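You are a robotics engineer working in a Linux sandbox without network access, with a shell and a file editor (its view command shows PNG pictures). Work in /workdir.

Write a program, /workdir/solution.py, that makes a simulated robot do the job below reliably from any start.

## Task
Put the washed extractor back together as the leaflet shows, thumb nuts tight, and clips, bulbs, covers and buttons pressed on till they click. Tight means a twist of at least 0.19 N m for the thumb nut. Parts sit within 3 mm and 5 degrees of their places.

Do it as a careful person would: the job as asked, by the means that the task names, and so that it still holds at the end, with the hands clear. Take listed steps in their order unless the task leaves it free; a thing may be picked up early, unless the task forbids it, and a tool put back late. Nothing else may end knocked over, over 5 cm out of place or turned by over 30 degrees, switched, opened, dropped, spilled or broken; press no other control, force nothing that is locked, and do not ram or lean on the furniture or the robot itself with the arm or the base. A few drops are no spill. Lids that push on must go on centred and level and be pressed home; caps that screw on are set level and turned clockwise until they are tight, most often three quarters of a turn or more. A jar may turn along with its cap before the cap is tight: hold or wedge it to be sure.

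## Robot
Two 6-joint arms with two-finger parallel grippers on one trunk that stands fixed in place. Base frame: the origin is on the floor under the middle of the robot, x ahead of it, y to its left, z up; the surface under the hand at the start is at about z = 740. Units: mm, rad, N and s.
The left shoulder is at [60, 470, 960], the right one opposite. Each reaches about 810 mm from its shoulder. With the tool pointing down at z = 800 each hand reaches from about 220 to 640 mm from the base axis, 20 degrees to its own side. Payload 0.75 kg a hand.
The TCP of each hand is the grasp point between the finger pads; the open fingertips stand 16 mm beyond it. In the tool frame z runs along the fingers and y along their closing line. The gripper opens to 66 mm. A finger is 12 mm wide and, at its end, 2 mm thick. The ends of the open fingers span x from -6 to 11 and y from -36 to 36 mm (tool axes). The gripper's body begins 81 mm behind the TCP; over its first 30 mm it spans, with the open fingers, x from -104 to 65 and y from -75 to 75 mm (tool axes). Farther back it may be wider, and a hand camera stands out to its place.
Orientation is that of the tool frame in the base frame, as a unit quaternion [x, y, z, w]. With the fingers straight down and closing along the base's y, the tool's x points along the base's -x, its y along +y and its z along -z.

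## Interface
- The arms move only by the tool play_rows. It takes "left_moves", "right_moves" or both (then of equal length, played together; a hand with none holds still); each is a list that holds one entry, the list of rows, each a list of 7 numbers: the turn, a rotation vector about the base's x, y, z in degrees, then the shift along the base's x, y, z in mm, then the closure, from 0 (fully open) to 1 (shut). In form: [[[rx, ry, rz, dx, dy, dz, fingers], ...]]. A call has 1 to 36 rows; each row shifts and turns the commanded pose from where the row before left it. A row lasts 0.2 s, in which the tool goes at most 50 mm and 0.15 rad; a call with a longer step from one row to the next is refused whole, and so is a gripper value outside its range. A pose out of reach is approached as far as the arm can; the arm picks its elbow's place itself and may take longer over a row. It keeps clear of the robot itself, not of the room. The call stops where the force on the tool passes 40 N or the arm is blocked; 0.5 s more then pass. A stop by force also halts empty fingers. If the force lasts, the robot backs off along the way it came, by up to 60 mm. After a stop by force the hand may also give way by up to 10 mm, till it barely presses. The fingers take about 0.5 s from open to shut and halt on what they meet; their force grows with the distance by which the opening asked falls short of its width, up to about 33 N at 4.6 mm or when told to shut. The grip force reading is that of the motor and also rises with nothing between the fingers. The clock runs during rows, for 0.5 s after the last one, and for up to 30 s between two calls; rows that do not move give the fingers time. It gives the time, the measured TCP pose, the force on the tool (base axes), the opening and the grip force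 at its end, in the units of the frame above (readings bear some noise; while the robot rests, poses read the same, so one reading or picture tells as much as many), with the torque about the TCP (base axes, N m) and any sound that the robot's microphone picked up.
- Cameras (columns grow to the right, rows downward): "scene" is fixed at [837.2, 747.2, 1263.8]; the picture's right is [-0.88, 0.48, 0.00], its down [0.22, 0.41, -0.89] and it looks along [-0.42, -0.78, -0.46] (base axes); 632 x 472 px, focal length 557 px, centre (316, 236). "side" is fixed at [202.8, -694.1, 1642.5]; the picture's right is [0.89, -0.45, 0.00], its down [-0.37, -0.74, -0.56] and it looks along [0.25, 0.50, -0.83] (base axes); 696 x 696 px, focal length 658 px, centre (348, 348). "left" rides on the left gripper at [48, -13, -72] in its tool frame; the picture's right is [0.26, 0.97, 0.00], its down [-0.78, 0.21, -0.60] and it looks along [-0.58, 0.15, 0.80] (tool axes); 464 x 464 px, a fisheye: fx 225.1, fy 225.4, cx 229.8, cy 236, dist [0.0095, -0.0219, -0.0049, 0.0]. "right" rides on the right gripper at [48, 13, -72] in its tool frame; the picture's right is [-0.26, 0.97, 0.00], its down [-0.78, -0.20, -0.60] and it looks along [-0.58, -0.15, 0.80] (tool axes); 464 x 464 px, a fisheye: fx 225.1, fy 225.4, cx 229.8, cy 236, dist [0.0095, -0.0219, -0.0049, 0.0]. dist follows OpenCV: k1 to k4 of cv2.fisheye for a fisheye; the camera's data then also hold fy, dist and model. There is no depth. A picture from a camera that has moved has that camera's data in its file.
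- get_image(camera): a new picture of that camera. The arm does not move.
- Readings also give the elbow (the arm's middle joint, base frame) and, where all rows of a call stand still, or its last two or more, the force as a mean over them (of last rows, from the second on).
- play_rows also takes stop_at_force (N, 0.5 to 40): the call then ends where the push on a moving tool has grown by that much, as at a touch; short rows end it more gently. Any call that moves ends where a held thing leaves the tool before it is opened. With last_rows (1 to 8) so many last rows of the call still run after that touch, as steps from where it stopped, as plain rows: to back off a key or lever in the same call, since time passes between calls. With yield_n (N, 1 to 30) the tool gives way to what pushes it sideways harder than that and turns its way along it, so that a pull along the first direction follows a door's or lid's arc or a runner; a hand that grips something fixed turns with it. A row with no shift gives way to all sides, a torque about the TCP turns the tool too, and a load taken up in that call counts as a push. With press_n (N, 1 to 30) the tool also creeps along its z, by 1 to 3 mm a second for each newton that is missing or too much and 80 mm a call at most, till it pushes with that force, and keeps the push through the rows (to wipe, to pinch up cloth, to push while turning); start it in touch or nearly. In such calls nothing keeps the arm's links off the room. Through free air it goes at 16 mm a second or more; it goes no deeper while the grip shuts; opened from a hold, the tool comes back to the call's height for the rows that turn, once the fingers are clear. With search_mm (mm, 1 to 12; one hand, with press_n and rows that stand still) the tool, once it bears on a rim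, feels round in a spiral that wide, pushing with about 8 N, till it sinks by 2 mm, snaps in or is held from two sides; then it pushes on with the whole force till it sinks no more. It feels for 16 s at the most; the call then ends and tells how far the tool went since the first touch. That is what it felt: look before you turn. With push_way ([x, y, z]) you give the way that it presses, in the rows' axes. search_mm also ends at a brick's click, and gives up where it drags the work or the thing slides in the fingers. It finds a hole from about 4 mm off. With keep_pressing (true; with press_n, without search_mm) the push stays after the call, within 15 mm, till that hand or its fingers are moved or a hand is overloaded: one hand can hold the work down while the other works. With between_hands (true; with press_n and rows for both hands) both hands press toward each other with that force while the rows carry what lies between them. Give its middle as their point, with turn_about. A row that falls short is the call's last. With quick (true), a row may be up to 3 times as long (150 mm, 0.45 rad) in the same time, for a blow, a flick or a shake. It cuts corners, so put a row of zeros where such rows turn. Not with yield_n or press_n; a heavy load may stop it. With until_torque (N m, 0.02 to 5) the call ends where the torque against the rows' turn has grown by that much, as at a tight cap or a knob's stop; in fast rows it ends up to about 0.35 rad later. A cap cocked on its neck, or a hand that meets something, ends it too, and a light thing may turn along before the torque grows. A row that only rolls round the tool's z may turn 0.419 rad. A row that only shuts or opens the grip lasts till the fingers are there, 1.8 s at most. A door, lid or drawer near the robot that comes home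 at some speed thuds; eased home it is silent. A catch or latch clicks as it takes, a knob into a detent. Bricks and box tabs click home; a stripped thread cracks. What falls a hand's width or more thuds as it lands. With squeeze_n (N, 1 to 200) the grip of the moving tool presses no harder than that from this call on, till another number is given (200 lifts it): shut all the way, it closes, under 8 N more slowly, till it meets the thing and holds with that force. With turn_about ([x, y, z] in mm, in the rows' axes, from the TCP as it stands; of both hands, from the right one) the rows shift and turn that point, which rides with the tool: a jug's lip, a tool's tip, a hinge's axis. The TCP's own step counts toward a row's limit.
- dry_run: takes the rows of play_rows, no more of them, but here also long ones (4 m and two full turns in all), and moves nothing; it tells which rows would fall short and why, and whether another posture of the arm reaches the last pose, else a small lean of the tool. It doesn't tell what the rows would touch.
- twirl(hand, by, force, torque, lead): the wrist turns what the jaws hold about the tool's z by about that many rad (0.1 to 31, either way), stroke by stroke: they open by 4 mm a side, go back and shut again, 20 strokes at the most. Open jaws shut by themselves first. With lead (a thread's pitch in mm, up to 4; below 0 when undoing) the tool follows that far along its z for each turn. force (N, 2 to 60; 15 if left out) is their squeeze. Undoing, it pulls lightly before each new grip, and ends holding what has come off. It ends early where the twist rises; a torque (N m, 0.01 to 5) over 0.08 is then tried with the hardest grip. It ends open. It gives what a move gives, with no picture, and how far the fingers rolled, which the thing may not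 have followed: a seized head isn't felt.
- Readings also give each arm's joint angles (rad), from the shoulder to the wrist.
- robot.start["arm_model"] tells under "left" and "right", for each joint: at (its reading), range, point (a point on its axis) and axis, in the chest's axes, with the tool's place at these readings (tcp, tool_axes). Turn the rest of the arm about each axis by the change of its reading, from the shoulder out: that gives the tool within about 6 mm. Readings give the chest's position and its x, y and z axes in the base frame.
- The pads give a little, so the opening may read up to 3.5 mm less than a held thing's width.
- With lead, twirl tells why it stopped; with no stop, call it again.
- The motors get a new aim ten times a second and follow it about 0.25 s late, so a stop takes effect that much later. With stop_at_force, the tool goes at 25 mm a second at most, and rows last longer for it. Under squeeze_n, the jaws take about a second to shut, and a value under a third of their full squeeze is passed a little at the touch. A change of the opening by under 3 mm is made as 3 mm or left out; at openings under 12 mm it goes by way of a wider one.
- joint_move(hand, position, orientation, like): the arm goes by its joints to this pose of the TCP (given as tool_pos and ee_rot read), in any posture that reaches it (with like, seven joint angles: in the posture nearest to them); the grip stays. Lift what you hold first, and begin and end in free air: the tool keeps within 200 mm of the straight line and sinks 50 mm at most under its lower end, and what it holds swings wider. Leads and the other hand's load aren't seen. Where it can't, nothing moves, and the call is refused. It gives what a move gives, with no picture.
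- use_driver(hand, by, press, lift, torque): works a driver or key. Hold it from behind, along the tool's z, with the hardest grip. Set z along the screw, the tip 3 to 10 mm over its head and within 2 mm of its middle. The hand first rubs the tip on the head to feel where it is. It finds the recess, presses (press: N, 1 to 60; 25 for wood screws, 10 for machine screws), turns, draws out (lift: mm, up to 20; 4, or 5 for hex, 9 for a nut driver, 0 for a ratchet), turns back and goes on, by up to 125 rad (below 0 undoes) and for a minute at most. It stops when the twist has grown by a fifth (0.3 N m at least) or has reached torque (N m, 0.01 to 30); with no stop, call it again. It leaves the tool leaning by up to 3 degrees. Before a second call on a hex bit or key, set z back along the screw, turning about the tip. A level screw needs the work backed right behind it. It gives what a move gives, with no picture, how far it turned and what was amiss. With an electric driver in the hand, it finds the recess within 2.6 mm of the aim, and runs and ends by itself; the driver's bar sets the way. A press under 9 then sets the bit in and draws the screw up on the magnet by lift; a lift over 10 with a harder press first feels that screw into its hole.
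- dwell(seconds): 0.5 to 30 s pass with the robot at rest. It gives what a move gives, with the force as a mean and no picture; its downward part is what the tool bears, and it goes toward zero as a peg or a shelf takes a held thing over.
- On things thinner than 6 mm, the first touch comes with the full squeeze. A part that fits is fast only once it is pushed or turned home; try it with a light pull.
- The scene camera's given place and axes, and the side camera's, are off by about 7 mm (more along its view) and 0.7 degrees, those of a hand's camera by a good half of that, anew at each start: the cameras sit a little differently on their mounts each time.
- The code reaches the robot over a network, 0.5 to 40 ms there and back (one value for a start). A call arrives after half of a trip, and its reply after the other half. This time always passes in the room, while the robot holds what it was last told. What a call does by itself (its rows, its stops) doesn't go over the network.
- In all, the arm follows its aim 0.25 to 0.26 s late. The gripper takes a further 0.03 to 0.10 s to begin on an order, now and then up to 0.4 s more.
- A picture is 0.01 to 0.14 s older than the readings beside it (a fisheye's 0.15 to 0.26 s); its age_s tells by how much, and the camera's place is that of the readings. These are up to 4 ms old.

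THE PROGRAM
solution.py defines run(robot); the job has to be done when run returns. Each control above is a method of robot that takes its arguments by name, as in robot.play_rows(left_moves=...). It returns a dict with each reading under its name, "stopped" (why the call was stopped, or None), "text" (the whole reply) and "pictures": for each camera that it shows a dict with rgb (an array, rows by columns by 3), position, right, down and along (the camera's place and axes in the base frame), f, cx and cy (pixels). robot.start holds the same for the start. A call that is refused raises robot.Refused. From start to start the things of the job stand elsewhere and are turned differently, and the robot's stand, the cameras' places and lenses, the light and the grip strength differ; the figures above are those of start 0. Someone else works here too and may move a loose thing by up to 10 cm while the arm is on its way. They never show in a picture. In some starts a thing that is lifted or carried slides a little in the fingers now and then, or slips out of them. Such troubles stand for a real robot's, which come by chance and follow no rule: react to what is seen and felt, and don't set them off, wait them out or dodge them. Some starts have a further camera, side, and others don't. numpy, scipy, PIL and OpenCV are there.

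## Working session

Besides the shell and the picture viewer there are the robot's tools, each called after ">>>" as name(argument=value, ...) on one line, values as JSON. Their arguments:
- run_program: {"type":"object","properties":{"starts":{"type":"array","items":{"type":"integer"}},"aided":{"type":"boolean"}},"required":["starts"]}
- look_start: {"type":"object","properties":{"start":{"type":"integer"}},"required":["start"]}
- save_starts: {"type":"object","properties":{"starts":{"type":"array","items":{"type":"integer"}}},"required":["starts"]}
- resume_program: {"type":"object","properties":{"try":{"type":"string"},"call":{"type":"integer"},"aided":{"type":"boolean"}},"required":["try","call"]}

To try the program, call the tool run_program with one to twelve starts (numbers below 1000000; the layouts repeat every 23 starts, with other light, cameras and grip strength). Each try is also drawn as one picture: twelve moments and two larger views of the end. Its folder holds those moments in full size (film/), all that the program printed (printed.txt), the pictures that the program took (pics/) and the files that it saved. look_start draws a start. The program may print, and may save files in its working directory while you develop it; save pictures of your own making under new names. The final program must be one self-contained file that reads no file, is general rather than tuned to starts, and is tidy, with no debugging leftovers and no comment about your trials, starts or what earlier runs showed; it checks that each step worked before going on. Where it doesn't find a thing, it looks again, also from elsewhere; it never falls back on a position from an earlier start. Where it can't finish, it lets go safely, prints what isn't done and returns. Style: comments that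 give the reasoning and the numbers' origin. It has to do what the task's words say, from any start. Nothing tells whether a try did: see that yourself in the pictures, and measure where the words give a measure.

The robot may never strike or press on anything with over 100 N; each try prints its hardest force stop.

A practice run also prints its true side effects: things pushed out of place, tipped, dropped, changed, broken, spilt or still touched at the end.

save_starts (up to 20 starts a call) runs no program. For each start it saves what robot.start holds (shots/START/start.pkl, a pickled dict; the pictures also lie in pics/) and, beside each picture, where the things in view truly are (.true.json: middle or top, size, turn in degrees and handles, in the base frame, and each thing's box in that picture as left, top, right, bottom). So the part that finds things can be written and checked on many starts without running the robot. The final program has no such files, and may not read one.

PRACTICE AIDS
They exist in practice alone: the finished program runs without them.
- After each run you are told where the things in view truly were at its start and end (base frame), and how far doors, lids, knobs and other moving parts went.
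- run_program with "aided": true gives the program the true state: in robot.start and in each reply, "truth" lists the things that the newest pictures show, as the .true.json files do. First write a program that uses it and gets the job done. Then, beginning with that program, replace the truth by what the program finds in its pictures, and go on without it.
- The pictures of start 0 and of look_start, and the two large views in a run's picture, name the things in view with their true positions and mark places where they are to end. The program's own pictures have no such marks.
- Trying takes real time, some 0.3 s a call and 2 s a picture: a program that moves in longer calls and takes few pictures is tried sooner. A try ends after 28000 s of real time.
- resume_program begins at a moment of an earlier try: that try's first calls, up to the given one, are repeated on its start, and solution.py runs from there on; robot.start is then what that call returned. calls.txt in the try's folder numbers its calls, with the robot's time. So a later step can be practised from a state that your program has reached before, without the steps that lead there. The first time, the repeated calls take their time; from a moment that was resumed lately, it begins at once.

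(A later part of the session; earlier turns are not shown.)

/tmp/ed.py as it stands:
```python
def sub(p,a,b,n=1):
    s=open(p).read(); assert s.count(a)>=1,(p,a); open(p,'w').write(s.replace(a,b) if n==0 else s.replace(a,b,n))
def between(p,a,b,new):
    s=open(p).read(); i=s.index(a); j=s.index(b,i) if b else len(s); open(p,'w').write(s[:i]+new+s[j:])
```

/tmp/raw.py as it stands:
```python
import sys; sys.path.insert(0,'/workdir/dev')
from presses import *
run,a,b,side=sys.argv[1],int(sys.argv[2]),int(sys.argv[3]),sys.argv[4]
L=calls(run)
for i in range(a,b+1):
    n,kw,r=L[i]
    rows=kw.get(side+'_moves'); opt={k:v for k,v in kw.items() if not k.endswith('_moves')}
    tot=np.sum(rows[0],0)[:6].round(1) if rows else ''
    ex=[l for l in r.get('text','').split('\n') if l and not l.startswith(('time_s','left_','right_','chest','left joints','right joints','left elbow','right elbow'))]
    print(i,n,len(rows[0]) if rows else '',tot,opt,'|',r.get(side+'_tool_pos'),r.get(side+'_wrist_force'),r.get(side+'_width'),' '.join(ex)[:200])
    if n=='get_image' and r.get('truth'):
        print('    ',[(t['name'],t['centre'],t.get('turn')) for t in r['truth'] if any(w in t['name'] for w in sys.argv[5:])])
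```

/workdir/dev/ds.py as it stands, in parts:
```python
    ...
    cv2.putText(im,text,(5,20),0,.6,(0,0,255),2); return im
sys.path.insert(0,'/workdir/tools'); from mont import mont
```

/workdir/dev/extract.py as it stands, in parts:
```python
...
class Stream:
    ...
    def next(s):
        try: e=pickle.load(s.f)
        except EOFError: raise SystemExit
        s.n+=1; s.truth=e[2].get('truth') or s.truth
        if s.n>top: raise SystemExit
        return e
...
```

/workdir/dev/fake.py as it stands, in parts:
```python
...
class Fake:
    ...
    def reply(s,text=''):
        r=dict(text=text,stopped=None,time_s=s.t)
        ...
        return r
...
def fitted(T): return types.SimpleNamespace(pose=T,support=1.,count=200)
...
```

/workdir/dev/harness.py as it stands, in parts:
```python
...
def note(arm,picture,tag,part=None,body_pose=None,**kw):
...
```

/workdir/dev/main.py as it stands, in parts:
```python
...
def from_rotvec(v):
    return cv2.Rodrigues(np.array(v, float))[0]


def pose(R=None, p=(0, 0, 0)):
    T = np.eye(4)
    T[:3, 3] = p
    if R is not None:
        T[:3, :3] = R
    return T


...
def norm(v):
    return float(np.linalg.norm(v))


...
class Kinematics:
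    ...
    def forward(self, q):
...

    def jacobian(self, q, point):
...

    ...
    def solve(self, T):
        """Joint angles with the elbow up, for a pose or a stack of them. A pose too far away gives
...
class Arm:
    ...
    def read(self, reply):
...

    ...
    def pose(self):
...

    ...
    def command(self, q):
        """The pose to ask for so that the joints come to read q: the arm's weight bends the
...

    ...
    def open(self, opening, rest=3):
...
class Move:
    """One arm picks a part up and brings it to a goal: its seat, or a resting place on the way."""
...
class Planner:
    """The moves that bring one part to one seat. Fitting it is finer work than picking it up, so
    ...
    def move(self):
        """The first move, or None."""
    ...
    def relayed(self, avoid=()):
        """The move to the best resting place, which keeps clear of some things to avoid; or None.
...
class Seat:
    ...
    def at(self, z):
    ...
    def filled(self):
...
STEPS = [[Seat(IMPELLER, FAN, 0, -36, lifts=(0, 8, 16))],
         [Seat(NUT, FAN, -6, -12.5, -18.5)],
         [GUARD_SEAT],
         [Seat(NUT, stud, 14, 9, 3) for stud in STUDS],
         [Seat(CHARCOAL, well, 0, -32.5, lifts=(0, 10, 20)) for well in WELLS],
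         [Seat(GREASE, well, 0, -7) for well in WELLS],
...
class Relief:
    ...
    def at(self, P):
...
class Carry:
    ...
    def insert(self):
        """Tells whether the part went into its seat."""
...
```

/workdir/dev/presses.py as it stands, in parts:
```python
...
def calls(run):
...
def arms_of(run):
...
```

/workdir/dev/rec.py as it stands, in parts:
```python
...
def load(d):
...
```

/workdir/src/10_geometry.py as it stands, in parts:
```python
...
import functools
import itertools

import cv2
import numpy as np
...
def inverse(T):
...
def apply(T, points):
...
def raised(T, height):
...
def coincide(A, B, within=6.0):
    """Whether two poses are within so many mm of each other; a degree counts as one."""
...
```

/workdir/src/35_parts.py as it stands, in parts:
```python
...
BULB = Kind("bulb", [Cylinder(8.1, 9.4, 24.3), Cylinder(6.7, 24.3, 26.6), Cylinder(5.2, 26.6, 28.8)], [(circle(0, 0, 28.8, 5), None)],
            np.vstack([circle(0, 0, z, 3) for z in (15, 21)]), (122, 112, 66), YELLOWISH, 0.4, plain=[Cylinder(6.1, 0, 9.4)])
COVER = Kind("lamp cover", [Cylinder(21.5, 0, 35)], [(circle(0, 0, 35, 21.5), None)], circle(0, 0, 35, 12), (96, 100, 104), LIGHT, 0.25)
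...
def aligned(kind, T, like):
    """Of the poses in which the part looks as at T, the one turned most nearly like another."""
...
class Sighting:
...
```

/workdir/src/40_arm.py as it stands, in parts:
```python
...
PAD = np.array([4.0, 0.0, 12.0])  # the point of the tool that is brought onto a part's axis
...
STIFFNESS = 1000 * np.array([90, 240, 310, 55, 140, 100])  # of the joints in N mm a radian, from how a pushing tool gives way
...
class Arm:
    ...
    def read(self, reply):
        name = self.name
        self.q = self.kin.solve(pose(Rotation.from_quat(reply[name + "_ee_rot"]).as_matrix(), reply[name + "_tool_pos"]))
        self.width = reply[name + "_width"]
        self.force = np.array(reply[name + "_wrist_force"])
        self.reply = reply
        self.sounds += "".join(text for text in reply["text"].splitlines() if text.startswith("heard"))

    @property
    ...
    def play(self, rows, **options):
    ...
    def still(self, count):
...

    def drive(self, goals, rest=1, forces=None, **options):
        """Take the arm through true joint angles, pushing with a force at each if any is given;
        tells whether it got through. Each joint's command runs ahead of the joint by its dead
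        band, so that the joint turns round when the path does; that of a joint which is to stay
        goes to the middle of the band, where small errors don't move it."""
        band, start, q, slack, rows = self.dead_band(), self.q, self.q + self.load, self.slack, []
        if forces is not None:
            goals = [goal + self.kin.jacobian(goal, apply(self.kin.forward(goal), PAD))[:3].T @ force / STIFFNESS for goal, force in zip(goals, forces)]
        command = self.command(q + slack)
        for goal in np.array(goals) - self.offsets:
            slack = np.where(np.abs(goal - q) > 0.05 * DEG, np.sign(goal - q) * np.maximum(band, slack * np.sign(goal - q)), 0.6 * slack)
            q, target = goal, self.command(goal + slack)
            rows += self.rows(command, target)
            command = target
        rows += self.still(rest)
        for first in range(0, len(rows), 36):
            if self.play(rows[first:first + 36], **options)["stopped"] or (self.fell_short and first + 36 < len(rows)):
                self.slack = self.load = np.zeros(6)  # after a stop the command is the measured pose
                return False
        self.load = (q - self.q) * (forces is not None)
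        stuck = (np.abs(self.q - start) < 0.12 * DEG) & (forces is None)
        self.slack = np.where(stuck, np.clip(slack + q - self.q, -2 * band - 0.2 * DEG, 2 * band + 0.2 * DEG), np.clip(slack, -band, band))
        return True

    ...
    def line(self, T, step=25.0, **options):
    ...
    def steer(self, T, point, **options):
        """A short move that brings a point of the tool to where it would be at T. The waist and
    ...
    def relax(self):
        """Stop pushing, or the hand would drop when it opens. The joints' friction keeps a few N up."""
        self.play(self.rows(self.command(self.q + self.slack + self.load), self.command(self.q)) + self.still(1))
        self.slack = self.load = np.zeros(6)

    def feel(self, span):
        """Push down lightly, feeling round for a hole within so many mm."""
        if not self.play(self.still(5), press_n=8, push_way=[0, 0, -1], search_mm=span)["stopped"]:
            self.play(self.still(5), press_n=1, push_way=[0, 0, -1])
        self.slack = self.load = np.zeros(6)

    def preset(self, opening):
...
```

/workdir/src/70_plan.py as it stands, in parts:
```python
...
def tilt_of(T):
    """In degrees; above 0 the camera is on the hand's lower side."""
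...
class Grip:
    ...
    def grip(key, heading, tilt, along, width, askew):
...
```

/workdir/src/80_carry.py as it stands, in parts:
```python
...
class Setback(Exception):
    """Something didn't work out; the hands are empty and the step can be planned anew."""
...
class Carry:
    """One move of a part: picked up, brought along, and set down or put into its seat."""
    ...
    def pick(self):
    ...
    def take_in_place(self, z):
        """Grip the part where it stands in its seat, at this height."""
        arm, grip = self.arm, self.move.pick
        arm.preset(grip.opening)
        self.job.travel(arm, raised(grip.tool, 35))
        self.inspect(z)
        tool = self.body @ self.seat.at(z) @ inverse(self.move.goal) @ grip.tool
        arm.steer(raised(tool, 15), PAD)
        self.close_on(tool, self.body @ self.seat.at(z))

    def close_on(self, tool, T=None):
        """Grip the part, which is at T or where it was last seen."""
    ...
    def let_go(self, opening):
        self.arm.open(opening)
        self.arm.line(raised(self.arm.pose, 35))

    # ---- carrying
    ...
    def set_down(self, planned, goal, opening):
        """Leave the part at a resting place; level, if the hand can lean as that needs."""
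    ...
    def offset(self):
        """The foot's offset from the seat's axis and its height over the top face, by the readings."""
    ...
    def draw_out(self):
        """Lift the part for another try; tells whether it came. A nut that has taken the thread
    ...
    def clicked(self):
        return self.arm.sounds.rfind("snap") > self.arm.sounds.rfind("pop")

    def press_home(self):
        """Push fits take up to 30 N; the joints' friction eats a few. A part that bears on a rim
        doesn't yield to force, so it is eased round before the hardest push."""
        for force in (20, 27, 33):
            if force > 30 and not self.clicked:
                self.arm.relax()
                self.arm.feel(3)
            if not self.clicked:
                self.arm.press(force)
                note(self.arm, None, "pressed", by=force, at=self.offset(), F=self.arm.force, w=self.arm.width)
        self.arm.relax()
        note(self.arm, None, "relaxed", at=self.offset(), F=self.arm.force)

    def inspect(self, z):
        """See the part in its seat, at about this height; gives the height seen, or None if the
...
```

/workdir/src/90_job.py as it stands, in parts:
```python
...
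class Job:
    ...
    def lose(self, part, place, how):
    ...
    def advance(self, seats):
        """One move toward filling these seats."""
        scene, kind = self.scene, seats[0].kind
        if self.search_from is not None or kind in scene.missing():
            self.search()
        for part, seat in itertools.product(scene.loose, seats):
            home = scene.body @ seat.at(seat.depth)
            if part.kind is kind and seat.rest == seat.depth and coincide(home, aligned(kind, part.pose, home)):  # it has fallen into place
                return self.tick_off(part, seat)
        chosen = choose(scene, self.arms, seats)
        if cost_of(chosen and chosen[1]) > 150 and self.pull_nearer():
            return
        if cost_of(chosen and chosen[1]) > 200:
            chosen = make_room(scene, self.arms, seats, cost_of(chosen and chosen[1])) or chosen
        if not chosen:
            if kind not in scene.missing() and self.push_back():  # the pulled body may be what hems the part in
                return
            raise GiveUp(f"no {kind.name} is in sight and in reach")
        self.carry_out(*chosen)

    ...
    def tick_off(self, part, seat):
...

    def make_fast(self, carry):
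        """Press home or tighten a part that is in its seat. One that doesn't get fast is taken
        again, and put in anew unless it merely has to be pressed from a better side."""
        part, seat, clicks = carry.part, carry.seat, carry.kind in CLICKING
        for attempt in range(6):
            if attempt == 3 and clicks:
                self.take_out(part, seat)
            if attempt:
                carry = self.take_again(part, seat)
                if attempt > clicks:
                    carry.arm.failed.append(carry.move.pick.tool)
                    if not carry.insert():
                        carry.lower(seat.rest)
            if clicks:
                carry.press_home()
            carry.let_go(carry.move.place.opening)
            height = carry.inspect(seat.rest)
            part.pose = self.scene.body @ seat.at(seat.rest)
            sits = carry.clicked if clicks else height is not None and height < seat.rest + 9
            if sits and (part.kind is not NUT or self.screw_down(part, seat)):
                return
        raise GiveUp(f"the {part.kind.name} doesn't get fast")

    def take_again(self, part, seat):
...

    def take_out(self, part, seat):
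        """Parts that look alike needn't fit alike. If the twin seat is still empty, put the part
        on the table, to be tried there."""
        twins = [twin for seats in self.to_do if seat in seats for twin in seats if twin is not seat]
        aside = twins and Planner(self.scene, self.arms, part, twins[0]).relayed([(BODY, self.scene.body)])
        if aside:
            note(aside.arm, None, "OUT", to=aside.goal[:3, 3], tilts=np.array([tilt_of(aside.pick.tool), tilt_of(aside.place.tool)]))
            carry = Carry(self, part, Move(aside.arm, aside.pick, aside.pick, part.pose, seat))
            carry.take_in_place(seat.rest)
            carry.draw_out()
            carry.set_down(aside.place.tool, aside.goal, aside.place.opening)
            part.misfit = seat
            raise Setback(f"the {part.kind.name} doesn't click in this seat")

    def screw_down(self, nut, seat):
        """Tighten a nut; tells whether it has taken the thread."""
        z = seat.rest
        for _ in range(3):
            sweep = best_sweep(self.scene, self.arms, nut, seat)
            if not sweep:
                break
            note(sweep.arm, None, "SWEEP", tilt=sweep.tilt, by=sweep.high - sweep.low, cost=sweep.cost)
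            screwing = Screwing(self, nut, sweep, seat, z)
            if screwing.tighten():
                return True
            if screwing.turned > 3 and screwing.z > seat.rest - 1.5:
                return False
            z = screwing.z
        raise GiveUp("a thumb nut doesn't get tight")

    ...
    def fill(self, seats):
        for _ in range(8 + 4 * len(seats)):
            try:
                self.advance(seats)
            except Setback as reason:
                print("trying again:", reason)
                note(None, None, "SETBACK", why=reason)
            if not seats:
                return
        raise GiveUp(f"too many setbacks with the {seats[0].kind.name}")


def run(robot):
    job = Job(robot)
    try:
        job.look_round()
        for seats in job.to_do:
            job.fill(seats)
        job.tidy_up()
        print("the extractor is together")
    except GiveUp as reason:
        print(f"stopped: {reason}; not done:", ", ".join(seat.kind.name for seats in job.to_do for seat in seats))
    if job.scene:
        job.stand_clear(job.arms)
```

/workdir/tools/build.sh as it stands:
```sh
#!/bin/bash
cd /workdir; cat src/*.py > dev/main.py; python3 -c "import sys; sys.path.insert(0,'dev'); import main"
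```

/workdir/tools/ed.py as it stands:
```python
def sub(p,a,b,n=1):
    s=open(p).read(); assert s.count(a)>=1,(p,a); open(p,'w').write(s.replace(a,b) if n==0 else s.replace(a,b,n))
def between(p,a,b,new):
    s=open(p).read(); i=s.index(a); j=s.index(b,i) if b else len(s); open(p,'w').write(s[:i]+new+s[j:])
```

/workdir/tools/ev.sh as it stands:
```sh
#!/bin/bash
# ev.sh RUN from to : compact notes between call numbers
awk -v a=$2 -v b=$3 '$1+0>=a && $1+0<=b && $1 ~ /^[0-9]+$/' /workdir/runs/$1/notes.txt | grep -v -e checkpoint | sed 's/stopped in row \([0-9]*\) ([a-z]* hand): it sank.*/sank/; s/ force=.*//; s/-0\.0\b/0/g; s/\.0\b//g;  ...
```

```bash
cd /workdir && cat > /tmp/kfit.py <<'EOF'
import sys; sys.path.insert(0,'/workdir/dev')
from presses import *
X=[];Y=[];heard={}
for run in sorted(glob.glob('/workdir/runs/028_*')):
    run=os.path.basename(run); L=calls(run); A=arms_of(run)
    for n,kw,r in L:
        for l in r.get('text','').split('\n'):
            if l.startswith('heard'): heard[l]=heard.get(l,0)+1
    for l in open(f'/workdir/runs/{run}/notes.txt'):
        if ' relaxed ' in l:
            n=int(l.split()[0]); a=A[l.split()[2]]; s=a.name
            def tau(r):
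                a.read(r); return a.q, -a.kin.jacobian(a.q,a.kin.forward(a.q)[:3,3]).T@np.r_[r[s+'_wrist_force'],1000*np.array(r[s+'_wrist_torque'])]
            q0,t0=tau(L[n-1][2]); q1,t1=tau(L[n][2]); R=np.sum(L[n][1][s+'_moves'][0],0)
            C1=a.command(q1); C0=pose(from_rotvec(-R[:3]*DEG)@C1[:3,:3],C1[:3,3]-R[3:6])
            X.append(a.kin.solve(C1)-a.kin.solve(C0)-(q1-q0)); Y.append(t1-t0)
X=np.array(X);Y=np.array(Y); print(len(X),heard)
for j in range(6):
    k=(X[:,j]@Y[:,j])/(X[:,j]@X[:,j]); print(j,'K %.0f'%(k/1000),'sd x %.2f deg'%(X[:,j].std()/DEG),'mean x %.2f'%(X[:,j].mean()/DEG),'res %.2f Nm'%((Y[:,j]-k*X[:,j]).std()/1000))
EOF
python3 /tmp/kfit.py; sed -n 1,70p dev/fake.py
```

```text
115 {'heard: snap': 110, 'heard: pop': 3, 'heard: pop, pop': 1}
0 K 52 sd x 0.07 deg mean x -0.03 res 0.44 Nm
1 K 215 sd x 0.65 deg mean x -2.80 res 1.59 Nm
2 K 210 sd x 0.35 deg mean x -1.39 res 1.99 Nm
3 K 18 sd x 0.18 deg mean x -0.02 res 0.19 Nm
4 K 11 sd x 0.39 deg mean x -0.22 res 0.78 Nm
5 K 5 sd x 0.19 deg mean x -0.03 res 0.07 Nm
"""kinematic smoke test of the whole job: python3 dev/fake.py LAYOUT..."""
import sys; sys.path.insert(0,'/workdir/dev')
from harness import *
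import harness, types
from plan import scene_of
class Fake:
    Refused=RuntimeError
    def __init__(s,n):
        s.start=pickle.load(open(f'/workdir/shots/{n}/start.pkl','rb')); s.cmd={}; s.w={'left':66,'right':66}; s.t=0; s.grip=20; s.short=0
    def reply(s,text=''):
        r=dict(text=text,stopped=None,time_s=s.t)
        for k,T in s.cmd.items(): r.update({k+'_ee_rot':Rotation.from_matrix(T[:3,:3]).as_quat(),k+'_tool_pos':T[:3,3].copy(),k+'_width':s.w[k],k+'_wrist_force':[0,0,0],k+'_wrist_torque':[0,0,.4],k+'_grip_force':0})
        return r
    def dwell(s,seconds): s.t+=seconds; return s.reply()
    def get_image(s,camera): return dict(pictures={camera:s.start['pictures'][camera]},text='')
    def play_rows(s,**kw):
        k='left' if 'left_moves' in kw else 'right'; rows=kw[k+'_moves'][0]; assert 1<=len(rows)<=36
        for r in rows:
            assert norm(r[:3])*DEG<=.15 and norm(r[3:6])<=50 and 0<=r[6]<=1,r
            T=s.cmd[k]; s.cmd[k]=pose(from_rotvec(np.array(r[:3])*DEG)@T[:3,:3],T[:3,3]+r[3:6]); s.w[k]=s.grip if r[6]==1 else 66*(1-r[6])
            s.short+=s.kin[k].reach_left(s.cmd[k])<-6
        s.t+=.2*len(rows)+.5; return s.reply()
def fitted(T): return types.SimpleNamespace(pose=T,support=1.,count=200)
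Arm.develop=lambda s,p,*a:p
main.fit_resting=lambda p,k,T,*a,**kw:Sighting(k,T,1.)
main.fit_held=lambda p,k,T,*a:fitted(T)
main.guard_spin=lambda *a:0.
main.fit_body=lambda p,T,*a:fitted(T)
main.Fit=lambda p,T,*a,**kw:fitted(T)
real=harness.note; main.note=lambda arm,picture,*a,**kw:real(arm,None,*a,**kw)
close=Carry.close_on
def close_on(s,*a): F.grip=s.move.pick.width; close(s,*a)
Carry.close_on=close_on
def press(s,force): s.sounds+='heard: snap'
Arm.press=press
Arm.look=lambda s:(s.read(s.robot.dwell(seconds=.6)),types.SimpleNamespace(tool=s.pose,pose=s.pose@s.mount))[1]
for n in sys.argv[1:]:
    os.makedirs(f'/tmp/fake{n}',exist_ok=True); os.chdir(f'/tmp/fake{n}'); S['f']=None; t=time.time()
    F=Fake(n); arms,sc=scene_of(n); robot=wrap_robot(F); job=Job(robot); F.kin={a.name:a.kin for a in arms}
    for a,b in zip(job.arms,arms):
        a.kin,a.parking=b.kin,b.parking; F.cmd[a.name]=a.parking; a.dead_band=lambda:np.zeros(6); a.command=a.kin.forward
    for a in job.arms: a.read(F.reply())
    job.scene=sc; job.home=sc.body[:3,3]; harness.save=lambda *a:None; print(n,end=' '); full(robot,job); print(f'   sim {F.t:.0f} cpu {time.time()-t:.0f} short {F.short}',flush=True)
    L=open('notes.txt').read().split('\n'); import re; o=[]; n=0
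    for l in L:
        if ' SLIDE' in l: o.append('SLIDE'+re.sub(r'\.\d','',l.split('shift=')[1]))
        m=re.search(r'(\w) MOVE (.*) at=.*tilts=\[(\S+) (\S+)\] cost=(\S+) to=(\S+)',l)
        if m:
            n+=1
            if float(m[4])>33 and not 'bulb' in m[2] or float(m[5])>190 and m[6]=='seat': o.append(f"{m[2][:5]}:{m[1]}{float(m[3]):.0f}/{float(m[4]):.0f}{'' if m[6]=='seat' else '>'}c{float(m[5]):.0f}")
        m=re.search(r'SWEEP +tilt=(\S+) by=(\S+)',l)
        if m and float(m[1])>30: o.append(f'sweep{m[1]}/{float(m[2]):.0f}')
    print('  ',n,'moves',' '.join(o),flush=True)
```

```bash
cd /workdir && cat > /tmp/rel3.py <<'EOF'
import sys; sys.path.insert(0,'/workdir/dev')
from presses import *
rows=pickle.load(open('/tmp/rel.pkl','rb'))
rows=[r for r in rows if r[6][2]>17]
act=np.array([r[4]@r[5] for r in rows]); big=np.linalg.norm(act[:,:2],axis=1)>15
for name,f in (('full',lambda r:r[4]@(-r[4].T@r[3]/STIFFNESS)),('force',lambda r:r[4]@(-r[4][:3].T@r[3][:3]/STIFFNESS))):
    p=np.array([f(r) for r in rows]); e=(act-p)/[1,1,1,DEG,DEG,DEG]
    print(name,'all sd',e.std(0).round(2),'mean',e.mean(0).round(2),'big rms',np.sqrt((e[big]**2).mean(0)).round(2),'gain',(p[big,:2]*act[big,:2]).sum()/(p[big,:2]**2).sum(),big.sum())
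print('none',(act/[1,1,1,DEG,DEG,DEG]).std(0).round(2),np.sqrt(((act/[1,1,1,DEG,DEG,DEG])[big]**2).mean(0)).round(2))
F=np.array([r[3] for r in rows]); print(np.percentile(np.linalg.norm(F[:,:3],axis=1),[10,50,75,90,99]).round(1), F.mean(0).round(1), F.std(0).round(1))
EOF
python3 /tmp/rel3.py
```

```text
full all sd [3.3 3.6 6.  0.8 0.7 0.3] mean [-2.  -0.1 -2.5 -0.   0.4 -0. ] big rms [ 6.5  6.2 11.1  1.2  1.5  0.6] gain 1.1176278118413638 29
force all sd [3.6 3.8 6.4 0.8 0.8 0.4] mean [-2.  -0.1 -2.5 -0.   0.4 -0. ] big rms [ 7.   6.6 12.   1.4  1.6  0.6] gain 1.1170830782161962 29
none [6.3 6.5 4.1 0.8 0.6 0.7] [30.9 29.3 16.6  2.   2.4  3.1]
[ 2.1  6.2 10.  13.2 22.4] [-1.5  0.   3.8 12.8  1.   3.4] [  4.4   4.1   4.9 132.4 167.6  69.7]
```

```bash
cd /workdir && cat > /tmp/e1.py <<'EOF'
import sys; sys.path.insert(0,'/workdir/tools')
from ed import *
sub('src/10_geometry.py','import itertools\n','import itertools\nimport re\n')
A='src/40_arm.py'
sub(A,'''        self.sounds += "".join(text for text in reply["text"].splitlines() if text.startswith("heard"))
''','''        for heard in re.findall("heard:.*", reply["text"]):  # a push fit snaps as it takes and pops as it comes loose
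            self.sounds += "".join(re.findall("snap|pop", heard))
''')
sub(A,'''        if forces is not None:
            goals = [goal + self.kin.jacobian(goal, apply(self.kin.forward(goal), PAD))[:3].T @ force / STIFFNESS for goal, force in zip(goals, forces)]
''','''        if forces is not None:
            goals = [goal + self.bend(goal, force) for goal, force in zip(goals, forces)]
''')
sub(A,'''    def drive(self, goals,''','''    def bend(self, q, force):
        """How far beyond the joints their commands stand when the tool pushes with a force."""
        return self.kin.jacobian(q, apply(self.kin.forward(q), PAD))[:3].T @ force / STIFFNESS

    def drive(self, goals,''')
sub(A,'''        """Stop pushing, or the hand would drop when it opens. The joints' friction keeps a few N up."""
        self.play(self.rows(self.command(self.q + self.slack + self.load), self.command(self.q)) + self.still(1))
        self.slack = self.load = np.zeros(6)
''','''        """Stop pushing, or the hand would drop or swing aside when it opens. The force reading is
        that of the motors, so it tells where the command stands. A tenth is left each time, as
        10 N of pull would undo a click."""
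        for _ in range(3):
            self.play(self.rows(self.command(self.q + self.bend(self.q, -0.9 * self.force)), self.command(self.q)) + self.still(1))
            if norm(self.force) < 4:
                break
        self.slack = self.load = np.zeros(6)
''')
sub(A,'''        if not self.play(self.still(5), press_n=8, push_way=[0, 0, -1], search_mm=span)["stopped"]:
            self.play(self.still(5), press_n=1, push_way=[0, 0, -1])
        self.slack = self.load = np.zeros(6)
''','''        self.play(self.still(5), press_n=8, push_way=[0, 0, -1], search_mm=span)
        self.relax()
''')
C='src/80_carry.py'
sub(C,'''        self.arm.open(opening)
        self.arm.line(raised(self.arm.pose, 35))
''','''        """Open and rise clear, so that the fingers may close again on their way."""
        arm = self.arm
        arm.relax()
        note(arm, None, "eased", F=arm.force)
        arm.open(opening)
        clear = raised(arm.pose, 35)
        arm.line(clear)
        note(arm, None, "rose", off=arm.pose[:3, 3] - clear[:3, 3])
        if arm.pose[2, 3] < clear[2, 3] - 12:
            arm.line(clear)
''')
sub(C,'''        return self.arm.sounds.rfind("snap") > self.arm.sounds.rfind("pop")
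''','''        return self.arm.sounds.endswith("snap")

    @property
    def popped_another(self):
        return "pop" in self.arm.sounds.replace("snappop", "")
''')
sub(C,'''        self.arm.relax()
        note(self.arm, None, "relaxed", at=self.offset(), F=self.arm.force)
''','')
sub(C,'''        self.inspect(z)
        tool = self.body @ self.seat.at(z) @ inverse(self.move.goal) @ grip.tool
        arm.steer(raised(tool, 15), PAD)
        self.close_on(tool, self.body @ self.seat.at(z))
''','''        seen = self.inspect(z)
        tool = self.body @ self.seat.at(z) @ inverse(self.move.goal) @ grip.tool
        arm.steer(raised(tool, 15), PAD)
        try:
            self.close_on(tool, self.body @ self.seat.at(z))
        except Setback:
            if seen is None and self.part in self.scene.loose:
                self.job.lose(self.part, apply(tool, PAD), "isn't in its seat")
            raise
''')
J='src/90_job.py'
sub(J,'''            home = scene.body @ seat.at(seat.depth)
            if part.kind is kind and seat.rest == seat.depth and coincide(home, aligned(kind, part.pose, home)):  # it has fallen into place
                return self.tick_off(part, seat)
''','''            home = scene.body @ seat.at(seat.rest)
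            if part.kind is kind and coincide(home, aligned(kind, part.pose, home)):  # it has fallen into place, or come loose there
                if seat.rest > seat.depth:
                    self.make_fast(self.take_again(part, seat))
                return self.tick_off(part, seat)
''')
sub(J,'''            if attempt == 3 and clicks:
                self.take_out(part, seat)
''','''            twins = [twin for seats in self.to_do if seat in seats for twin in seats if twin is not seat]
            if attempt == 3 and clicks and twins and self.take_out(part, seat, twins[0]):  # parts that look alike needn't fit alike
                part.misfit = seat
                raise Setback(f"the {part.kind.name} doesn't click in this seat")
''')
sub(J,'''            part.pose = self.scene.body @ seat.at(seat.rest)
''','''            part.pose = self.scene.body @ seat.at(seat.rest)
            if part.kind is COVER and carry.popped_another:
                self.free_bulb(part, seat)
''')
s=open(J).read(); a=s.index('    def take_out('); b=s.index('    def screw_down(')
s=s[:a]+'''    def take_out(self, part, seat, next_seat):
        """Put a part from its seat on the table, in reach of the next; tells whether it could be."""
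        aside = Planner(self.scene, self.arms, part, next_seat).relayed([(BODY, self.scene.body)])
        if aside:
            note(aside.arm, None, "OUT", to=aside.goal[:3, 3], tilts=np.array([tilt_of(aside.pick.tool), tilt_of(aside.place.tool)]))
            carry = Carry(self, part, Move(aside.arm, aside.pick, aside.pick, part.pose, seat))
            carry.take_in_place(seat.rest)
            carry.draw_out()
            carry.set_down(aside.place.tool, aside.goal, aside.place.opening)
        return bool(aside)

    def free_bulb(self, cover, seat):
        """A cover has pushed its bulb loose: take it off, so that the bulb can be pressed home again."""
        scene = self.scene
        step, socket = next((k, s) for k, seats in enumerate(STEPS) for s in seats if s.kind is BULB and norm(s.place - seat.place) < 1)
        self.to_do[step].append(socket)
        try:
            self.take_out(cover, seat, seat)
        finally:
            bulb = next(part for part in scene.fitted if part.kind is BULB and coincide(part.pose, socket.at(0)))
            scene.fitted.remove(bulb)
            scene.loose.append(Sighting(BULB, scene.body @ socket.at(socket.rest), 1.0))
        raise Setback("a bulb has come loose")

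'''+s[b:]
open(J,'w').write(s)
sub(J,'''        for seats in job.to_do:
            job.fill(seats)
''','''        while any(job.to_do):
            job.fill(job.step)
''')
EOF
python3 /tmp/e1.py; grep -n "class Scene" -A62 src/70_plan.py; grep -n "class Sighting" -B2 -A16 src/35_parts.py
```

```text
107-
108-
109:class Sighting:
110-    def __init__(self, kind, T, merit):
111-        self.kind, self.pose, self.merit = kind, T, merit
112-        self.misfit = None  # a seat in which it wouldn't click
113-
114-    @property
115-    def middle(self):
116-        return apply(self.pose, (0, 0, self.kind.height / 2))
117-
118-
119-def is_lying(T):
120-    return bool(abs(T[2, 2]) < 0.5)
121-
122-
123-def lying(kind, middle, yaw, floor):
124-    """A round part on its side, its top toward yaw; its x points down."""
125-    R = rot_z(yaw) @ rot_y(np.pi / 2)
```

```bash
cd /workdir && grep -n "class Scene" src/*.py; grep -h "class Scene" -A58 src/*.py; grep -n "class Planner" -A36 src/72_planner.py
```

```text
src/72_planner.py:5:class Scene:
class Scene:
    """All that is known to stand on the table. Fitted parts have their poses in the body's frame."""

    def __init__(self, body, leaflet, ground, loose):
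        self.body, self.leaflet, self.ground = body, leaflet, ground
        self.loose, self.fitted = loose, []

    def parts(self, skip=None):
        return ([(p.kind, p.pose) for p in self.loose if p is not skip]
                + [(p.kind, self.body @ p.pose) for p in self.fitted if p is not skip])

    def missing(self):
        counts = {kind: count - sum(k is kind for k, _ in self.parts()) for kind, count in COUNTS.items()}
        return {kind: count for kind, count in counts.items() if count > 0}

    def covers(self, skip=None):
        """What can hide the body from a camera."""
        return [(kind.solids, T) for kind, T in self.parts(skip)]

    def things(self, skip=None):
        """What can hide a part from a camera."""
        return [(BODY, self.body), (LEAFLET, self.leaflet)] + self.covers(skip)

    def floor(self, P):
        """The height of the flat surface under each point; NaN where none is known."""
        own = apply(inverse(self.body), P * [1, 1, 0]) * [1, 1, 0]
        off = BODY[0].beside(own)
        return np.where(off > 2, self.ground.floor_at(P), np.where((off < -2) & (distance(OPENINGS, own) > 1), self.body[2, 3], np.nan))

    def flat_spots(self):
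        """Places on the table, the trays and the body, there also right over the wells."""
        P = np.vstack([apply(self.body, np.c_[WELLS, (0, 0)]), level_grid((250, -600), (740, 600), 0, 10).reshape(-1, 3)])
        P[:, 2] = np.where(BODY[0].beside(apply(inverse(self.body), P)) < 0, self.body[2, 3], self.ground.floor_at(P))
        return P[np.isfinite(P[:, 2])]

    def bears(self, kind, spot, yaw):
        """Whether the part would stand firm there; a large one may bridge an opening of the body."""
        if kind.radius < 40:
            reach = 0.6 * kind.radius + 8 + 14 * (kind is BULB)  # a bulb may topple
            return bool(np.all(self.floor(spot + spread_out(reach, reach / 3, *np.eye(3)[:2])) == spot[2]))
        rim = 0.94 * kind.rims[kind.rims[:, 2] == 0, :3] @ rot_z(yaw).T
        rim = rim[self.floor(spot + rim) == spot[2]]
        return len(rim) > 0 and (rim @ circle(0, 0, 0, 1)[:, :3].T).max(0).min() > 15

    def obstacles(self, skip=None, more=()):
        return Obstacles([(BODY, HOLES, self.body), (FITTINGS, [], self.body), (LEAFLET, [], self.leaflet), (ROBOT_BASE, [], pose())]
                         + [([TRAY], [TRAY_HOLLOW], T) for T in self.ground.trays] + [(STAND, [], pose(p=spot)) for spot in self.ground.stands]
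                         + [(kind.solids, HOLLOWS.get(kind, []), T) for kind, T in (*self.parts(skip), *more)])


class Move:
    """One arm picks a part up and brings it to a goal: its seat, or a resting place on the way."""

    def __init__(self, arm, pick, place, goal, seat=None):
        self.arm, self.pick, self.place, self.goal, self.seat = arm, pick, place, goal, seat
        self.cost = pick.cost + place.cost


def match(arm, picks, places, goal):
79:class Planner:
80-    """The moves that bring one part to one seat. Fitting it is finer work than picking it up, so
81-    the hand's posture counts double there. A lying part is stood up first."""
82-    DETOUR = 60  # what it costs to set a part down on the way
83-
84-    def __init__(self, scene, arms, part, seat):
85-        self.scene, self.arms, self.part, self.kind, self.seat = scene, arms, part, part.kind, seat
86-        self.goal = scene.body @ seat.at(seat.depth)
87-        self.picks = {arm: Options(arm, self.kind, part.pose, scene.obstacles(), picking=True) for arm in arms}
88-        self.places = self.options_at(self.goal, lifts=seat.lifts, weight=2)
89-        self.direct = None if is_lying(part.pose) else self.match(self.picks, self.places, self.goal)
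90-        if self.direct:
91-            self.direct.seat = seat
92-        self.estimate = min(cost_of(self.direct), easiest(self.picks) + easiest(self.places) + self.DETOUR + 40)
93-        if is_lying(part.pose):  # it had better stay with the arm that is to fit it
94-            self.estimate = min(self.estimate, *(cost_of(self.picks[arm].easiest()) + cost_of(self.places[arm].easiest()) for arm in arms))
95-
96-    def options_at(self, T, **how):
97-        obstacles = self.scene.obstacles(self.part, [(self.kind, T)])
98-        return {arm: Options(arm, self.kind, T, obstacles, **how) for arm in self.arms}
99-
100-    def match(self, picks, places, goal):
101-        return cheapest(match(arm, picks[arm], places[arm], goal) for arm in self.arms)
102-
103-    @functools.cached_property
104-    def move(self):
105-        """The first move, or None."""
106-        return self.direct if cost_of(self.direct) <= self.estimate else cheapest([self.direct, self.relayed()])
107-
108-    def resting_places(self, upright, avoid):
109-        """Poses in which the part can wait, the likeliest to serve first."""
110-        kind, scene, out = self.kind, self.scene, []
111-        givers, takers = ([arm for arm in self.arms if cost_of(options[arm].easiest()) < easiest(options) + 60] for options in (self.picks, self.places))
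112-        if not takers or not givers:
113-            return
114-        spots, obstacles = scene.flat_spots(), scene.obstacles(self.part)
115-        if avoid or is_lying(self.part.pose):
```

```bash
cd /workdir && cat > /tmp/e2.py <<'EOF'
import sys; sys.path.insert(0,'/workdir/tools')
from ed import *
J='src/90_job.py'
s=open(J).read(); a=s.index('    def free_bulb('); b=s.index('    def screw_down(')
s=s[:a]+s[b:]
open(J,'w').write(s)
sub(J,'''            if part.kind is COVER and carry.popped_another:
                self.free_bulb(part, seat)
''','''            if part.kind is COVER and carry.popped_another:  # that was its bulb, which is pressed again with the cover off
                self.reopen(BULB, seat.place)
                self.take_out(part, seat, seat)
                raise Setback("a bulb has come loose")
''')
sub(J,'''    def make_fast(self, carry):
''','''    def reopen(self, kind, place):
        """Put a part that has come loose in its seat back on the list."""
        scene = self.scene
        step, seat = next((k, seat) for k, seats in enumerate(STEPS) for seat in seats if seat.kind is kind and norm(seat.place - place) < 1)
        scene.fitted.remove(next(part for part in scene.fitted if part.kind is kind and coincide(part.pose, seat.filled().pose)))
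        scene.loose.append(Sighting(kind, scene.body @ seat.at(seat.rest), 1.0))
        self.to_do[step].append(seat)

    def make_fast(self, carry):
''')
sub(J,'''        while any(job.to_do):
            job.fill(job.step)
''','''        for seats in job.to_do:
            job.fill(seats)
''')
sub(J,'''                self.advance(seats)
''','''                self.advance(next(filter(None, self.to_do)))  # an earlier step may have come undone
''')
EOF
python3 /tmp/e2.py; bash tools/build.sh; grep -h "stopped\|force" runs/02[48]_*/notes.txt -H | grep -v " pull " | sed 's/runs.//; s/.notes.txt//' | cut -c1-200 | head -30
```

```text
024_start138:1250 t1847    > the left: [0.1, -0.2, -6.5] | stopped in row 5 (left hand): it sank and bears again, or is held from two sides
024_start139:157 t221    > the left: [-1.1, 0.7, -4.6] | stopped in row 5 (left hand): it sank and bears again, or is held from two sides
024_start140:104 t157    > stopped in row 3 (left hand): the held thing left the tool
024_start140:138 t212    > stopped in row 4 (right hand): the held thing left the tool
024_start140:192 t271    > stopped in row 4 (right hand): the held thing left the tool
024_start140:585 t814    > the right: [-1.2, -0.5, -12.5] | stopped in row 5 (right hand): it sank and bears again, or is held from two sides
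024_start140:1476 t2082    > the right: [2.8, 0.3, -5.9] | stopped in row 5 (right hand): it sank and bears again, or is held from two sides
024_start146:1016 t1542    > the right: [-0.2, -1.2, -6.7] | stopped in row 5 (right hand): it sank and bears again, or is held from two sides
024_start146:1138 t1733    > stopped in row 11 (right hand): the force on the tool passed its limit at 40 N (the readings are from after the stop)
024_start147:777 t1148    > stopped in row 1 (right hand): the arm was blocked
024_start147:779 t1150    > stopped in row 1 (right hand): the arm was blocked
024_start147:780 t1152    > stopped in row 2 (right hand): the arm was blocked
024_start147:782 t1153    > stopped in row 1 (right hand): the arm was blocked
024_start147:783 t1155    > stopped in row 2 (right hand): the arm was blocked
024_start147:784 t1156    > stopped in row 3 (right hand): the arm was blocked
024_start147:785 t1158    > stopped in row 3 (right hand): the arm was blocked
024_start147:1655 t2356    > stopped in row 1 (right hand): the arm was blocked
024_start148:170 t250    > the right: [1.6, 1.6, -3.1] | stopped in row 5 (right hand): it sank and bears again, or is held from two sides
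024_start148:543 t770    > the left: [1.1, -1.1, -3.1] | stopped in row 5 (left hand): it sank and bears again, or is held from two sides
024_start148:1205 t1735    > the right: [-1.7, 0.6, -6.8] | stopped in row 5 (right hand): it sank and bears again, or is held from two sides
024_start148:1448 t2033    > stopped in row 1 (right hand): the force on the tool passed its limit at 40 N (the readings are from after the stop)
024_start150:880 t1236    > stopped in row 1 (left hand): the arm was blocked
024_start150:881 t1237    > stopped in row 3 (left hand): the arm was blocked
024_start150:882 t1239    > stopped in row 3 (left hand): the arm was blocked
024_start150:883 t1240    > stopped in row 3 (left hand): the arm was blocked
024_start150:884 t1242    > stopped in row 3 (left hand): the arm was blocked
024_start150:885 t1243    > stopped in row 3 (left hand): the arm was blocked
024_start150:886 t1245    > stopped in row 3 (left hand): the arm was blocked
024_start150:887 t1246    > stopped in row 3 (left hand): the arm was blocked
024_start150:888 t1248    > stopped in row 3 (left hand): the arm was blocked
```

```bash
cd /workdir && grep "stopped in" runs/028_*/notes.txt | grep -v "sank and\|held thing" | sed 's/runs.//; s/.notes.txt//; s/(the readings are from after the stop)//' | cut -c1-120; bash tools/ev.sh 028_start166 1183 1200 | cut -c1-200; python3 /tmp/raw.py 028_start166 1188 1196 left bulb | cut -c1-200;  python3 /tmp/raw.py 028_start166 1188 1196 right bulb | cut -c1-200
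```

```text
028_start165:1360 t1917    > stopped in row 1 (left hand): the arm was blocked
028_start165:1362 t1918    > stopped in row 1 (left hand): the arm was blocked
028_start165:1363 t1920    > stopped in row 3 (left hand): the arm was blocked
028_start165:1364 t1921    > stopped in row 3 (left hand): the arm was blocked
028_start165:1365 t1923    > stopped in row 3 (left hand): the arm was blocked
028_start165:1366 t1924    > stopped in row 3 (left hand): the arm was blocked
028_start165:1367 t1926    > stopped in row 3 (left hand): the arm was blocked
028_start165:1368 t1927    > stopped in row 3 (left hand): the arm was blocked
028_start165:1369 t1929    > stopped in row 3 (left hand): the arm was blocked
028_start165:1370 t1930    > stopped in row 3 (left hand): the arm was blocked
028_start165:1371 t1932    > stopped in row 3 (left hand): the arm was blocked
028_start165:1372 t1933    > stopped in row 3 (left hand): the arm was blocked
028_start165:1373 t1934    > stopped in row 3 (left hand): the arm was blocked
028_start165:1374 t1936    > stopped in row 3 (left hand): the arm was blocked
028_start165:1375 t1937    > stopped in row 3 (left hand): the arm was blocked
028_start165:1376 t1939    > stopped in row 3 (left hand): the arm was blocked
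028_start165:1377 t1940    > stopped in row 3 (left hand): the arm was blocked
028_start165:1378 t1942    > stopped in row 3 (left hand): the arm was blocked
028_start165:1379 t1943    > stopped in row 3 (left hand): the arm was blocked
028_start165:1380 t1945    > stopped in row 3 (left hand): the arm was blocked
028_start165:1381 t1946    > stopped in row 3 (left hand): the arm was blocked
028_start165:1382 t1948    > stopped in row 3 (left hand): the arm was blocked
028_start165:1383 t1949    > stopped in row 3 (left hand): the arm was blocked
028_start165:1384 t1951    > stopped in row 3 (left hand): the arm was blocked
028_start165:1385 t1952    > stopped in row 3 (left hand): the arm was blocked
028_start165:1386 t1954    > stopped in row 3 (left hand): the arm was blocked
028_start165:1387 t1955    > stopped in row 3 (left hand): the arm was blocked
028_start165:1388 t1956    > stopped in row 3 (left hand): the arm was blocked
028_start165:1389 t1958    > stopped in row 3 (left hand): the arm was blocked
028_start165:1390 t1959    > stopped in row 3 (left hand): the arm was blocked
028_start165:1391 t1961    > stopped in row 3 (left hand): the arm was blocked
028_start165:1392 t1962    > stopped in row 3 (left hand): the arm was blocked
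028_start165:1393 t1964    > stopped in row 3 (left hand): the arm was blocked
028_start165:1394 t1965    > stopped in row 3 (left hand): the arm was blocked
028_start165:1395 t1967    > stopped in row 3 (left hand): the arm was blocked
028_start165:1396 t1968    > stopped in row 3 (left hand): the arm was blocked
028_start165:1397 t1970    > stopped in row 3 (left hand): the arm was blocked
028_start165:1398 t1971    > stopped in row 3 (left hand): the arm was blocked
028_start165:1399 t1973    > stopped in row 3 (left hand): the arm was blocked
028_start165:1400 t1974    > stopped in row 3 (left hand): the arm was blocked
028_start165:1401 t1976    > stopped in row 3 (left hand): the arm was blocked
028_start166:1193 t1826    > stopped in row 1 (right hand): the force on the tool passed its limit at 48 N 
028_start168:590 t958    > stopped in row 3 (right hand): the force on the tool passed its limit at 40 N 
028_start169:1561 t2456    > stopped in row 1 (right hand): the force on the tool passed its limit at 40 N 
028_start175:227 t363    > stopped in row 2 (right hand): the force on the tool passed its limit at 40 N 
028_start176:1303 t1825    > stopped in row 4 (left hand): the force on the tool passed its limit at 52 N 
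028_start176:1304 t1826    > stopped in row 4 (left hand): the force on the tool passed its limit at 51 N 
028_start179:265 t436    > stopped in row 4 (right hand): the force on the tool passed its limit at 40 N 
1183 r find bulb merit=0.86 moved=[-0.4 0.2 -0.9 0.3 0 0]
1185 r grip off=[-0.7 -0.3 0.2 0 -0.5 0] missed=0.44 width=14.60 want=16.20
1189 r sight bulb held=0.82 slid=[-1.5 -0.6 -0.8 0 0.2 0.5] w=14.60
1192 r rest off=[2.2 1 -1.3 -0.8 0.5 0.1] lean=[0 -0.2 -0.5]
1193 > stopped in row 1 (right hand): the force on the tool passed its limit at 48 N (the readings are from after the stop)
1194 r MOVE bulb at=[377.3 -430.9 752.1] tilts=[45 -45] cost=220.58 to=[380 -470 744]
1197 r find bulb merit=0.94 moved=[0.4 10.6 -1.3 -6.6 -0.1 0]
1200 r find bulb merit=0.90 moved=[-1.3 -0.8 -1.4 0.1 0 0]
1188 dwell   {'seconds': 0.6} | [390.0, 500.6, 994.8] [0.3, 0.3, 0.4] 21.8 
1189 get_image   {'camera': 'right'} | None None None 
     [('plug-in bulb', [303.0, -85.0, 748.0], None), ('plug-in bulb', [390.0, -422.0, 784.0], None)]
1190 play_rows   {} | [390.0, 500.6, 994.8] [-0.6, 0.4, -0.3] 21.8 
1191 play_rows   {} | [390.0, 500.6, 994.8] [0.2, -0.6, 0.2] 21.8 
1192 play_rows   {} | [390.0, 500.6, 994.8] [-0.3, 0.2, 0.0] 21.8 
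1193 play_rows   {} | [390.0, 500.6, 994.8] [-0.2, -0.8, 0.8] 21.8 stops so far: 1, the hardest at 48 N stopped in row 1 (right hand): the force on the tool passed its limit at 48 N (the readings are 
1194 play_rows   {} | [390.0, 500.6, 994.8] [0.2, 0.4, 0.0] 21.8 stops so far: 1, the hardest at 48 N
1195 play_rows   {} | [390.0, 500.6, 994.8] [-0.5, 0.3, -0.3] 21.8 stops so far: 1, the hardest at 48 N
1196 dwell   {'seconds': 0.6} | [390.0, 500.6, 994.8] [0.8, -0.4, 0.6] 21.8 stops so far: 1, the hardest at 48 N
1188 dwell   {'seconds': 0.6} | [394.5, -417.4, 792.5] [0.9, 0.2, 1.7] 14.6 
1189 get_image   {'camera': 'right'} | None None None 
     [('plug-in bulb', [303.0, -85.0, 748.0], None), ('plug-in bulb', [390.0, -422.0, 784.0], None)]
1190 play_rows 4 [  0.2   0.7   0.5  -2.8   1.1 -25.7] {} | [391.7, -416.5, 767.1] [0.6, -0.5, 3.0] 14.6 
1191 play_rows 3 [-0.  -0.1  0.4  1.1 -0.2 -9.6] {} | [388.8, -417.1, 760.6] [-9.2, -1.9, 18.6] 14.6 
1192 play_rows 2 [ 0.2 -0.8  0.2  3.2  0.7 -3.3] {} | [389.1, -417.3, 760.4] [-13.1, -1.7, 31.3] 14.3 
1193 play_rows 3 [0. 0. 0. 0. 0. 0.] {} | [384.9, -412.3, 760.9] [-2.3, 0.4, 6.8] 29.9 stops so far: 1, the hardest at 48 N stopped in row 1 (right hand): the force on the tool passed its limit at 48 
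1194 play_rows 3 [ 0.1 -1.6 -0.4  6.2  0.3 44.4] {} | [387.2, -413.6, 798.6] [0.2, 0.1, -4.3] 30.4 stops so far: 1, the hardest at 48 N
1195 play_rows 32 [ -18.3  -22.2 -181.1    0.6   -3.9   33.1] {} | [396.6, -417.3, 840.3] [0.7, -0.5, 2.2] 30.4 stops so far: 1, the hardest at 48 N
1196 dwell   {'seconds': 0.6} | [396.5, -417.3, 840.1] [1.5, -0.6, 2.4] 30.4 stops so far: 1, the hardest at 48 N
```

```bash
cd /workdir && bash tools/ev.sh 024_start150 866 905 | cut -c1-200; python3 /tmp/raw.py 024_start150 876 892 left x | cut -c1-220
```

```text
867 l grip off=[0.2 0 0 0.1 -0.4 -0.2] missed=0.52 width=22.60 want=22
868 l pull 
869 l pull 
870 l pull 
871 l pull 
872 l pull 
873 l pull 
874 l pull 
875 l pull 
876 l pull 
877 l pull 
878 l pull 
879 l pull 
880 > stopped in row 1 (left hand): the arm was blocked
880 l pull 
881 > stopped in row 3 (left hand): the arm was blocked
881 l pull 
882 > stopped in row 3 (left hand): the arm was blocked
882 l pull 
883 > stopped in row 3 (left hand): the arm was blocked
883 l pull 
884 > stopped in row 3 (left hand): the arm was blocked
884 l pull 
885 > stopped in row 3 (left hand): the arm was blocked
885 l pull 
886 > stopped in row 3 (left hand): the arm was blocked
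886 l pull 
887 > stopped in row 3 (left hand): the arm was blocked
887 l pull 
888 > stopped in row 3 (left hand): the arm was blocked
888 l pull 
889 > stopped in row 3 (left hand): the arm was blocked
889 l pull 
890 > stopped in row 3 (left hand): the arm was blocked
890 l pull 
891 > stopped in row 3 (left hand): the arm was blocked
891 l pull 
892 > stopped in row 3 (left hand): the arm was blocked
892 l pull 
893 > stopped in row 3 (left hand): the arm was blocked
893 l pull 
894 > stopped in row 3 (left hand): the arm was blocked
894 l pull 
895 > stopped in row 3 (left hand): the arm was blocked
895 l pull 
896 > stopped in row 3 (left hand): the arm was blocked
896 l pull 
897 > stopped in row 3 (left hand): the arm was blocked
897 l pull 
898 > stopped in row 3 (left hand): the arm was blocked
898 l pull 
899 > stopped in row 3 (left hand): the arm was blocked
899 l pull 
900 > stopped in row 3 (left hand): the arm was blocked
900 l pull 
901 > stopped in row 3 (left hand): the arm was blocked
901 l pull 
902 > stopped in row 3 (left hand): the arm was blocked
902 l pull 
903 > stopped in row 3 (left hand): the arm was blocked
903 l pull 
904 > stopped in row 3 (left hand): the arm was blocked
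904 l pull 
905 > stopped in row 3 (left hand): the arm was blocked
905 l pull 
876 play_rows 1 [ 0.1  0.1 -0.2 -5.3 -0.7 -0.7] {} | [525.1, 7.6, 820.3] [24.5, -5.0, -0.7] 22.7 
877 play_rows 1 [ 0.1  0.1 -0.2 -5.5 -1.2 -0.7] {} | [522.6, 7.7, 820.2] [20.0, 0.9, -1.8] 22.7 
878 play_rows 1 [ 0.1  0.2 -0.3 -5.6 -1.4 -0.8] {} | [518.6, 7.4, 820.4] [24.2, -3.0, 2.1] 22.7 
879 play_rows 1 [ 0.1  0.1 -0.1 -5.2 -0.3 -0.5] {} | [516.1, 7.1, 820.2] [20.3, 0.5, -0.7] 22.7 
880 play_rows 1 [ 0.   0.2 -0.3 -5.7 -1.7 -0.7] {} | [515.9, 8.3, 820.6] [-3.5, 2.3, -2.2] 22.6 stops so far: 1 stopped in row 1 (left hand): the arm was blocked; the commanded pose is now the measured one
881 play_rows 3 [  0.6   3.6  -7.8 -85.4 -54.5  -9.8] {} | [511.3, 8.1, 820.5] [-7.8, 7.3, -0.8] 22.6 stops so far: 2 stopped in row 3 (left hand): the arm was blocked; the commanded pose is now the measured one
882 play_rows 3 [  0.5   3.2  -7.8 -85.9 -53.8  -9.9] {} | [507.6, 8.3, 820.7] [-3.0, 3.3, -3.4] 22.6 stops so far: 3 stopped in row 3 (left hand): the arm was blocked; the commanded pose is now the measured one
883 play_rows 3 [  2.2   4.9  -8.  -89.5 -51.4 -25.6] {} | [506.4, 8.5, 820.6] [-4.9, 4.2, -2.9] 22.6 stops so far: 4 stopped in row 3 (left hand): the arm was blocked; the commanded pose is now the measured one
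884 play_rows 3 [  2.3   5.   -8.5 -94.2 -53.7 -26.4] {} | [505.9, 8.5, 820.6] [-3.5, 2.3, -2.1] 22.6 stops so far: 5 stopped in row 3 (left hand): the arm was blocked; the commanded pose is now the measured one
885 play_rows 3 [  2.6   5.4  -9.  -99.3 -56.2 -27.3] {} | [505.7, 8.7, 820.6] [-3.9, 3.6, -2.5] 22.6 stops so far: 6 stopped in row 3 (left hand): the arm was blocked; the commanded pose is now the measured one
886 play_rows 3 [  2.7   5.5  -9.  -99.3 -56.2 -27.3] {} | [500.3, 9.5, 820.7] [-6.6, 5.1, 0.2] 22.6 stops so far: 7 stopped in row 3 (left hand): the arm was blocked; the commanded pose is now the measured one
887 play_rows 3 [  2.4   4.9  -9.  -98.4 -54.9 -27.2] {} | [500.0, 9.8, 820.8] [-4.0, 2.6, -2.6] 22.6 stops so far: 8 stopped in row 3 (left hand): the arm was blocked; the commanded pose is now the measured one
888 play_rows 3 [  3.    5.6  -9.1 -98.9 -55.2 -27.4] {} | [498.3, 9.7, 820.4] [-4.2, 3.1, -1.6] 22.6 stops so far: 9 stopped in row 3 (left hand): the arm was blocked; the commanded pose is now the measured one
889 play_rows 3 [  2.6   5.2  -9.  -98.8 -54.8 -27. ] {} | [497.9, 9.8, 820.3] [-2.5, 0.8, -2.4] 22.6 stops so far: 10 stopped in row 3 (left hand): the arm was blocked; the commanded pose is now the measured one
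890 play_rows 3 [  2.8   5.4  -9.2 -98.8 -54.7 -26.9] {} | [497.0, 9.6, 820.5] [-3.6, 1.8, -1.6] 22.6 stops so far: 11 stopped in row 3 (left hand): the arm was blocked; the commanded pose is now the measured one
891 play_rows 3 [  3.    5.5  -9.2 -98.9 -54.5 -27. ] {} | [495.8, 9.6, 820.3] [-3.8, 2.5, -2.0] 22.6 stops so far: 12 stopped in row 3 (left hand): the arm was blocked; the commanded pose is now the measured one
892 play_rows 3 [  2.8   5.3  -9.6 -98.8 -54.2 -26.8] {} | [494.2, 9.6, 820.3] [-3.0, 1.7, -2.5] 22.6 stops so far: 13 stopped in row 3 (left hand): the arm was blocked; the commanded pose is now the measured one
```

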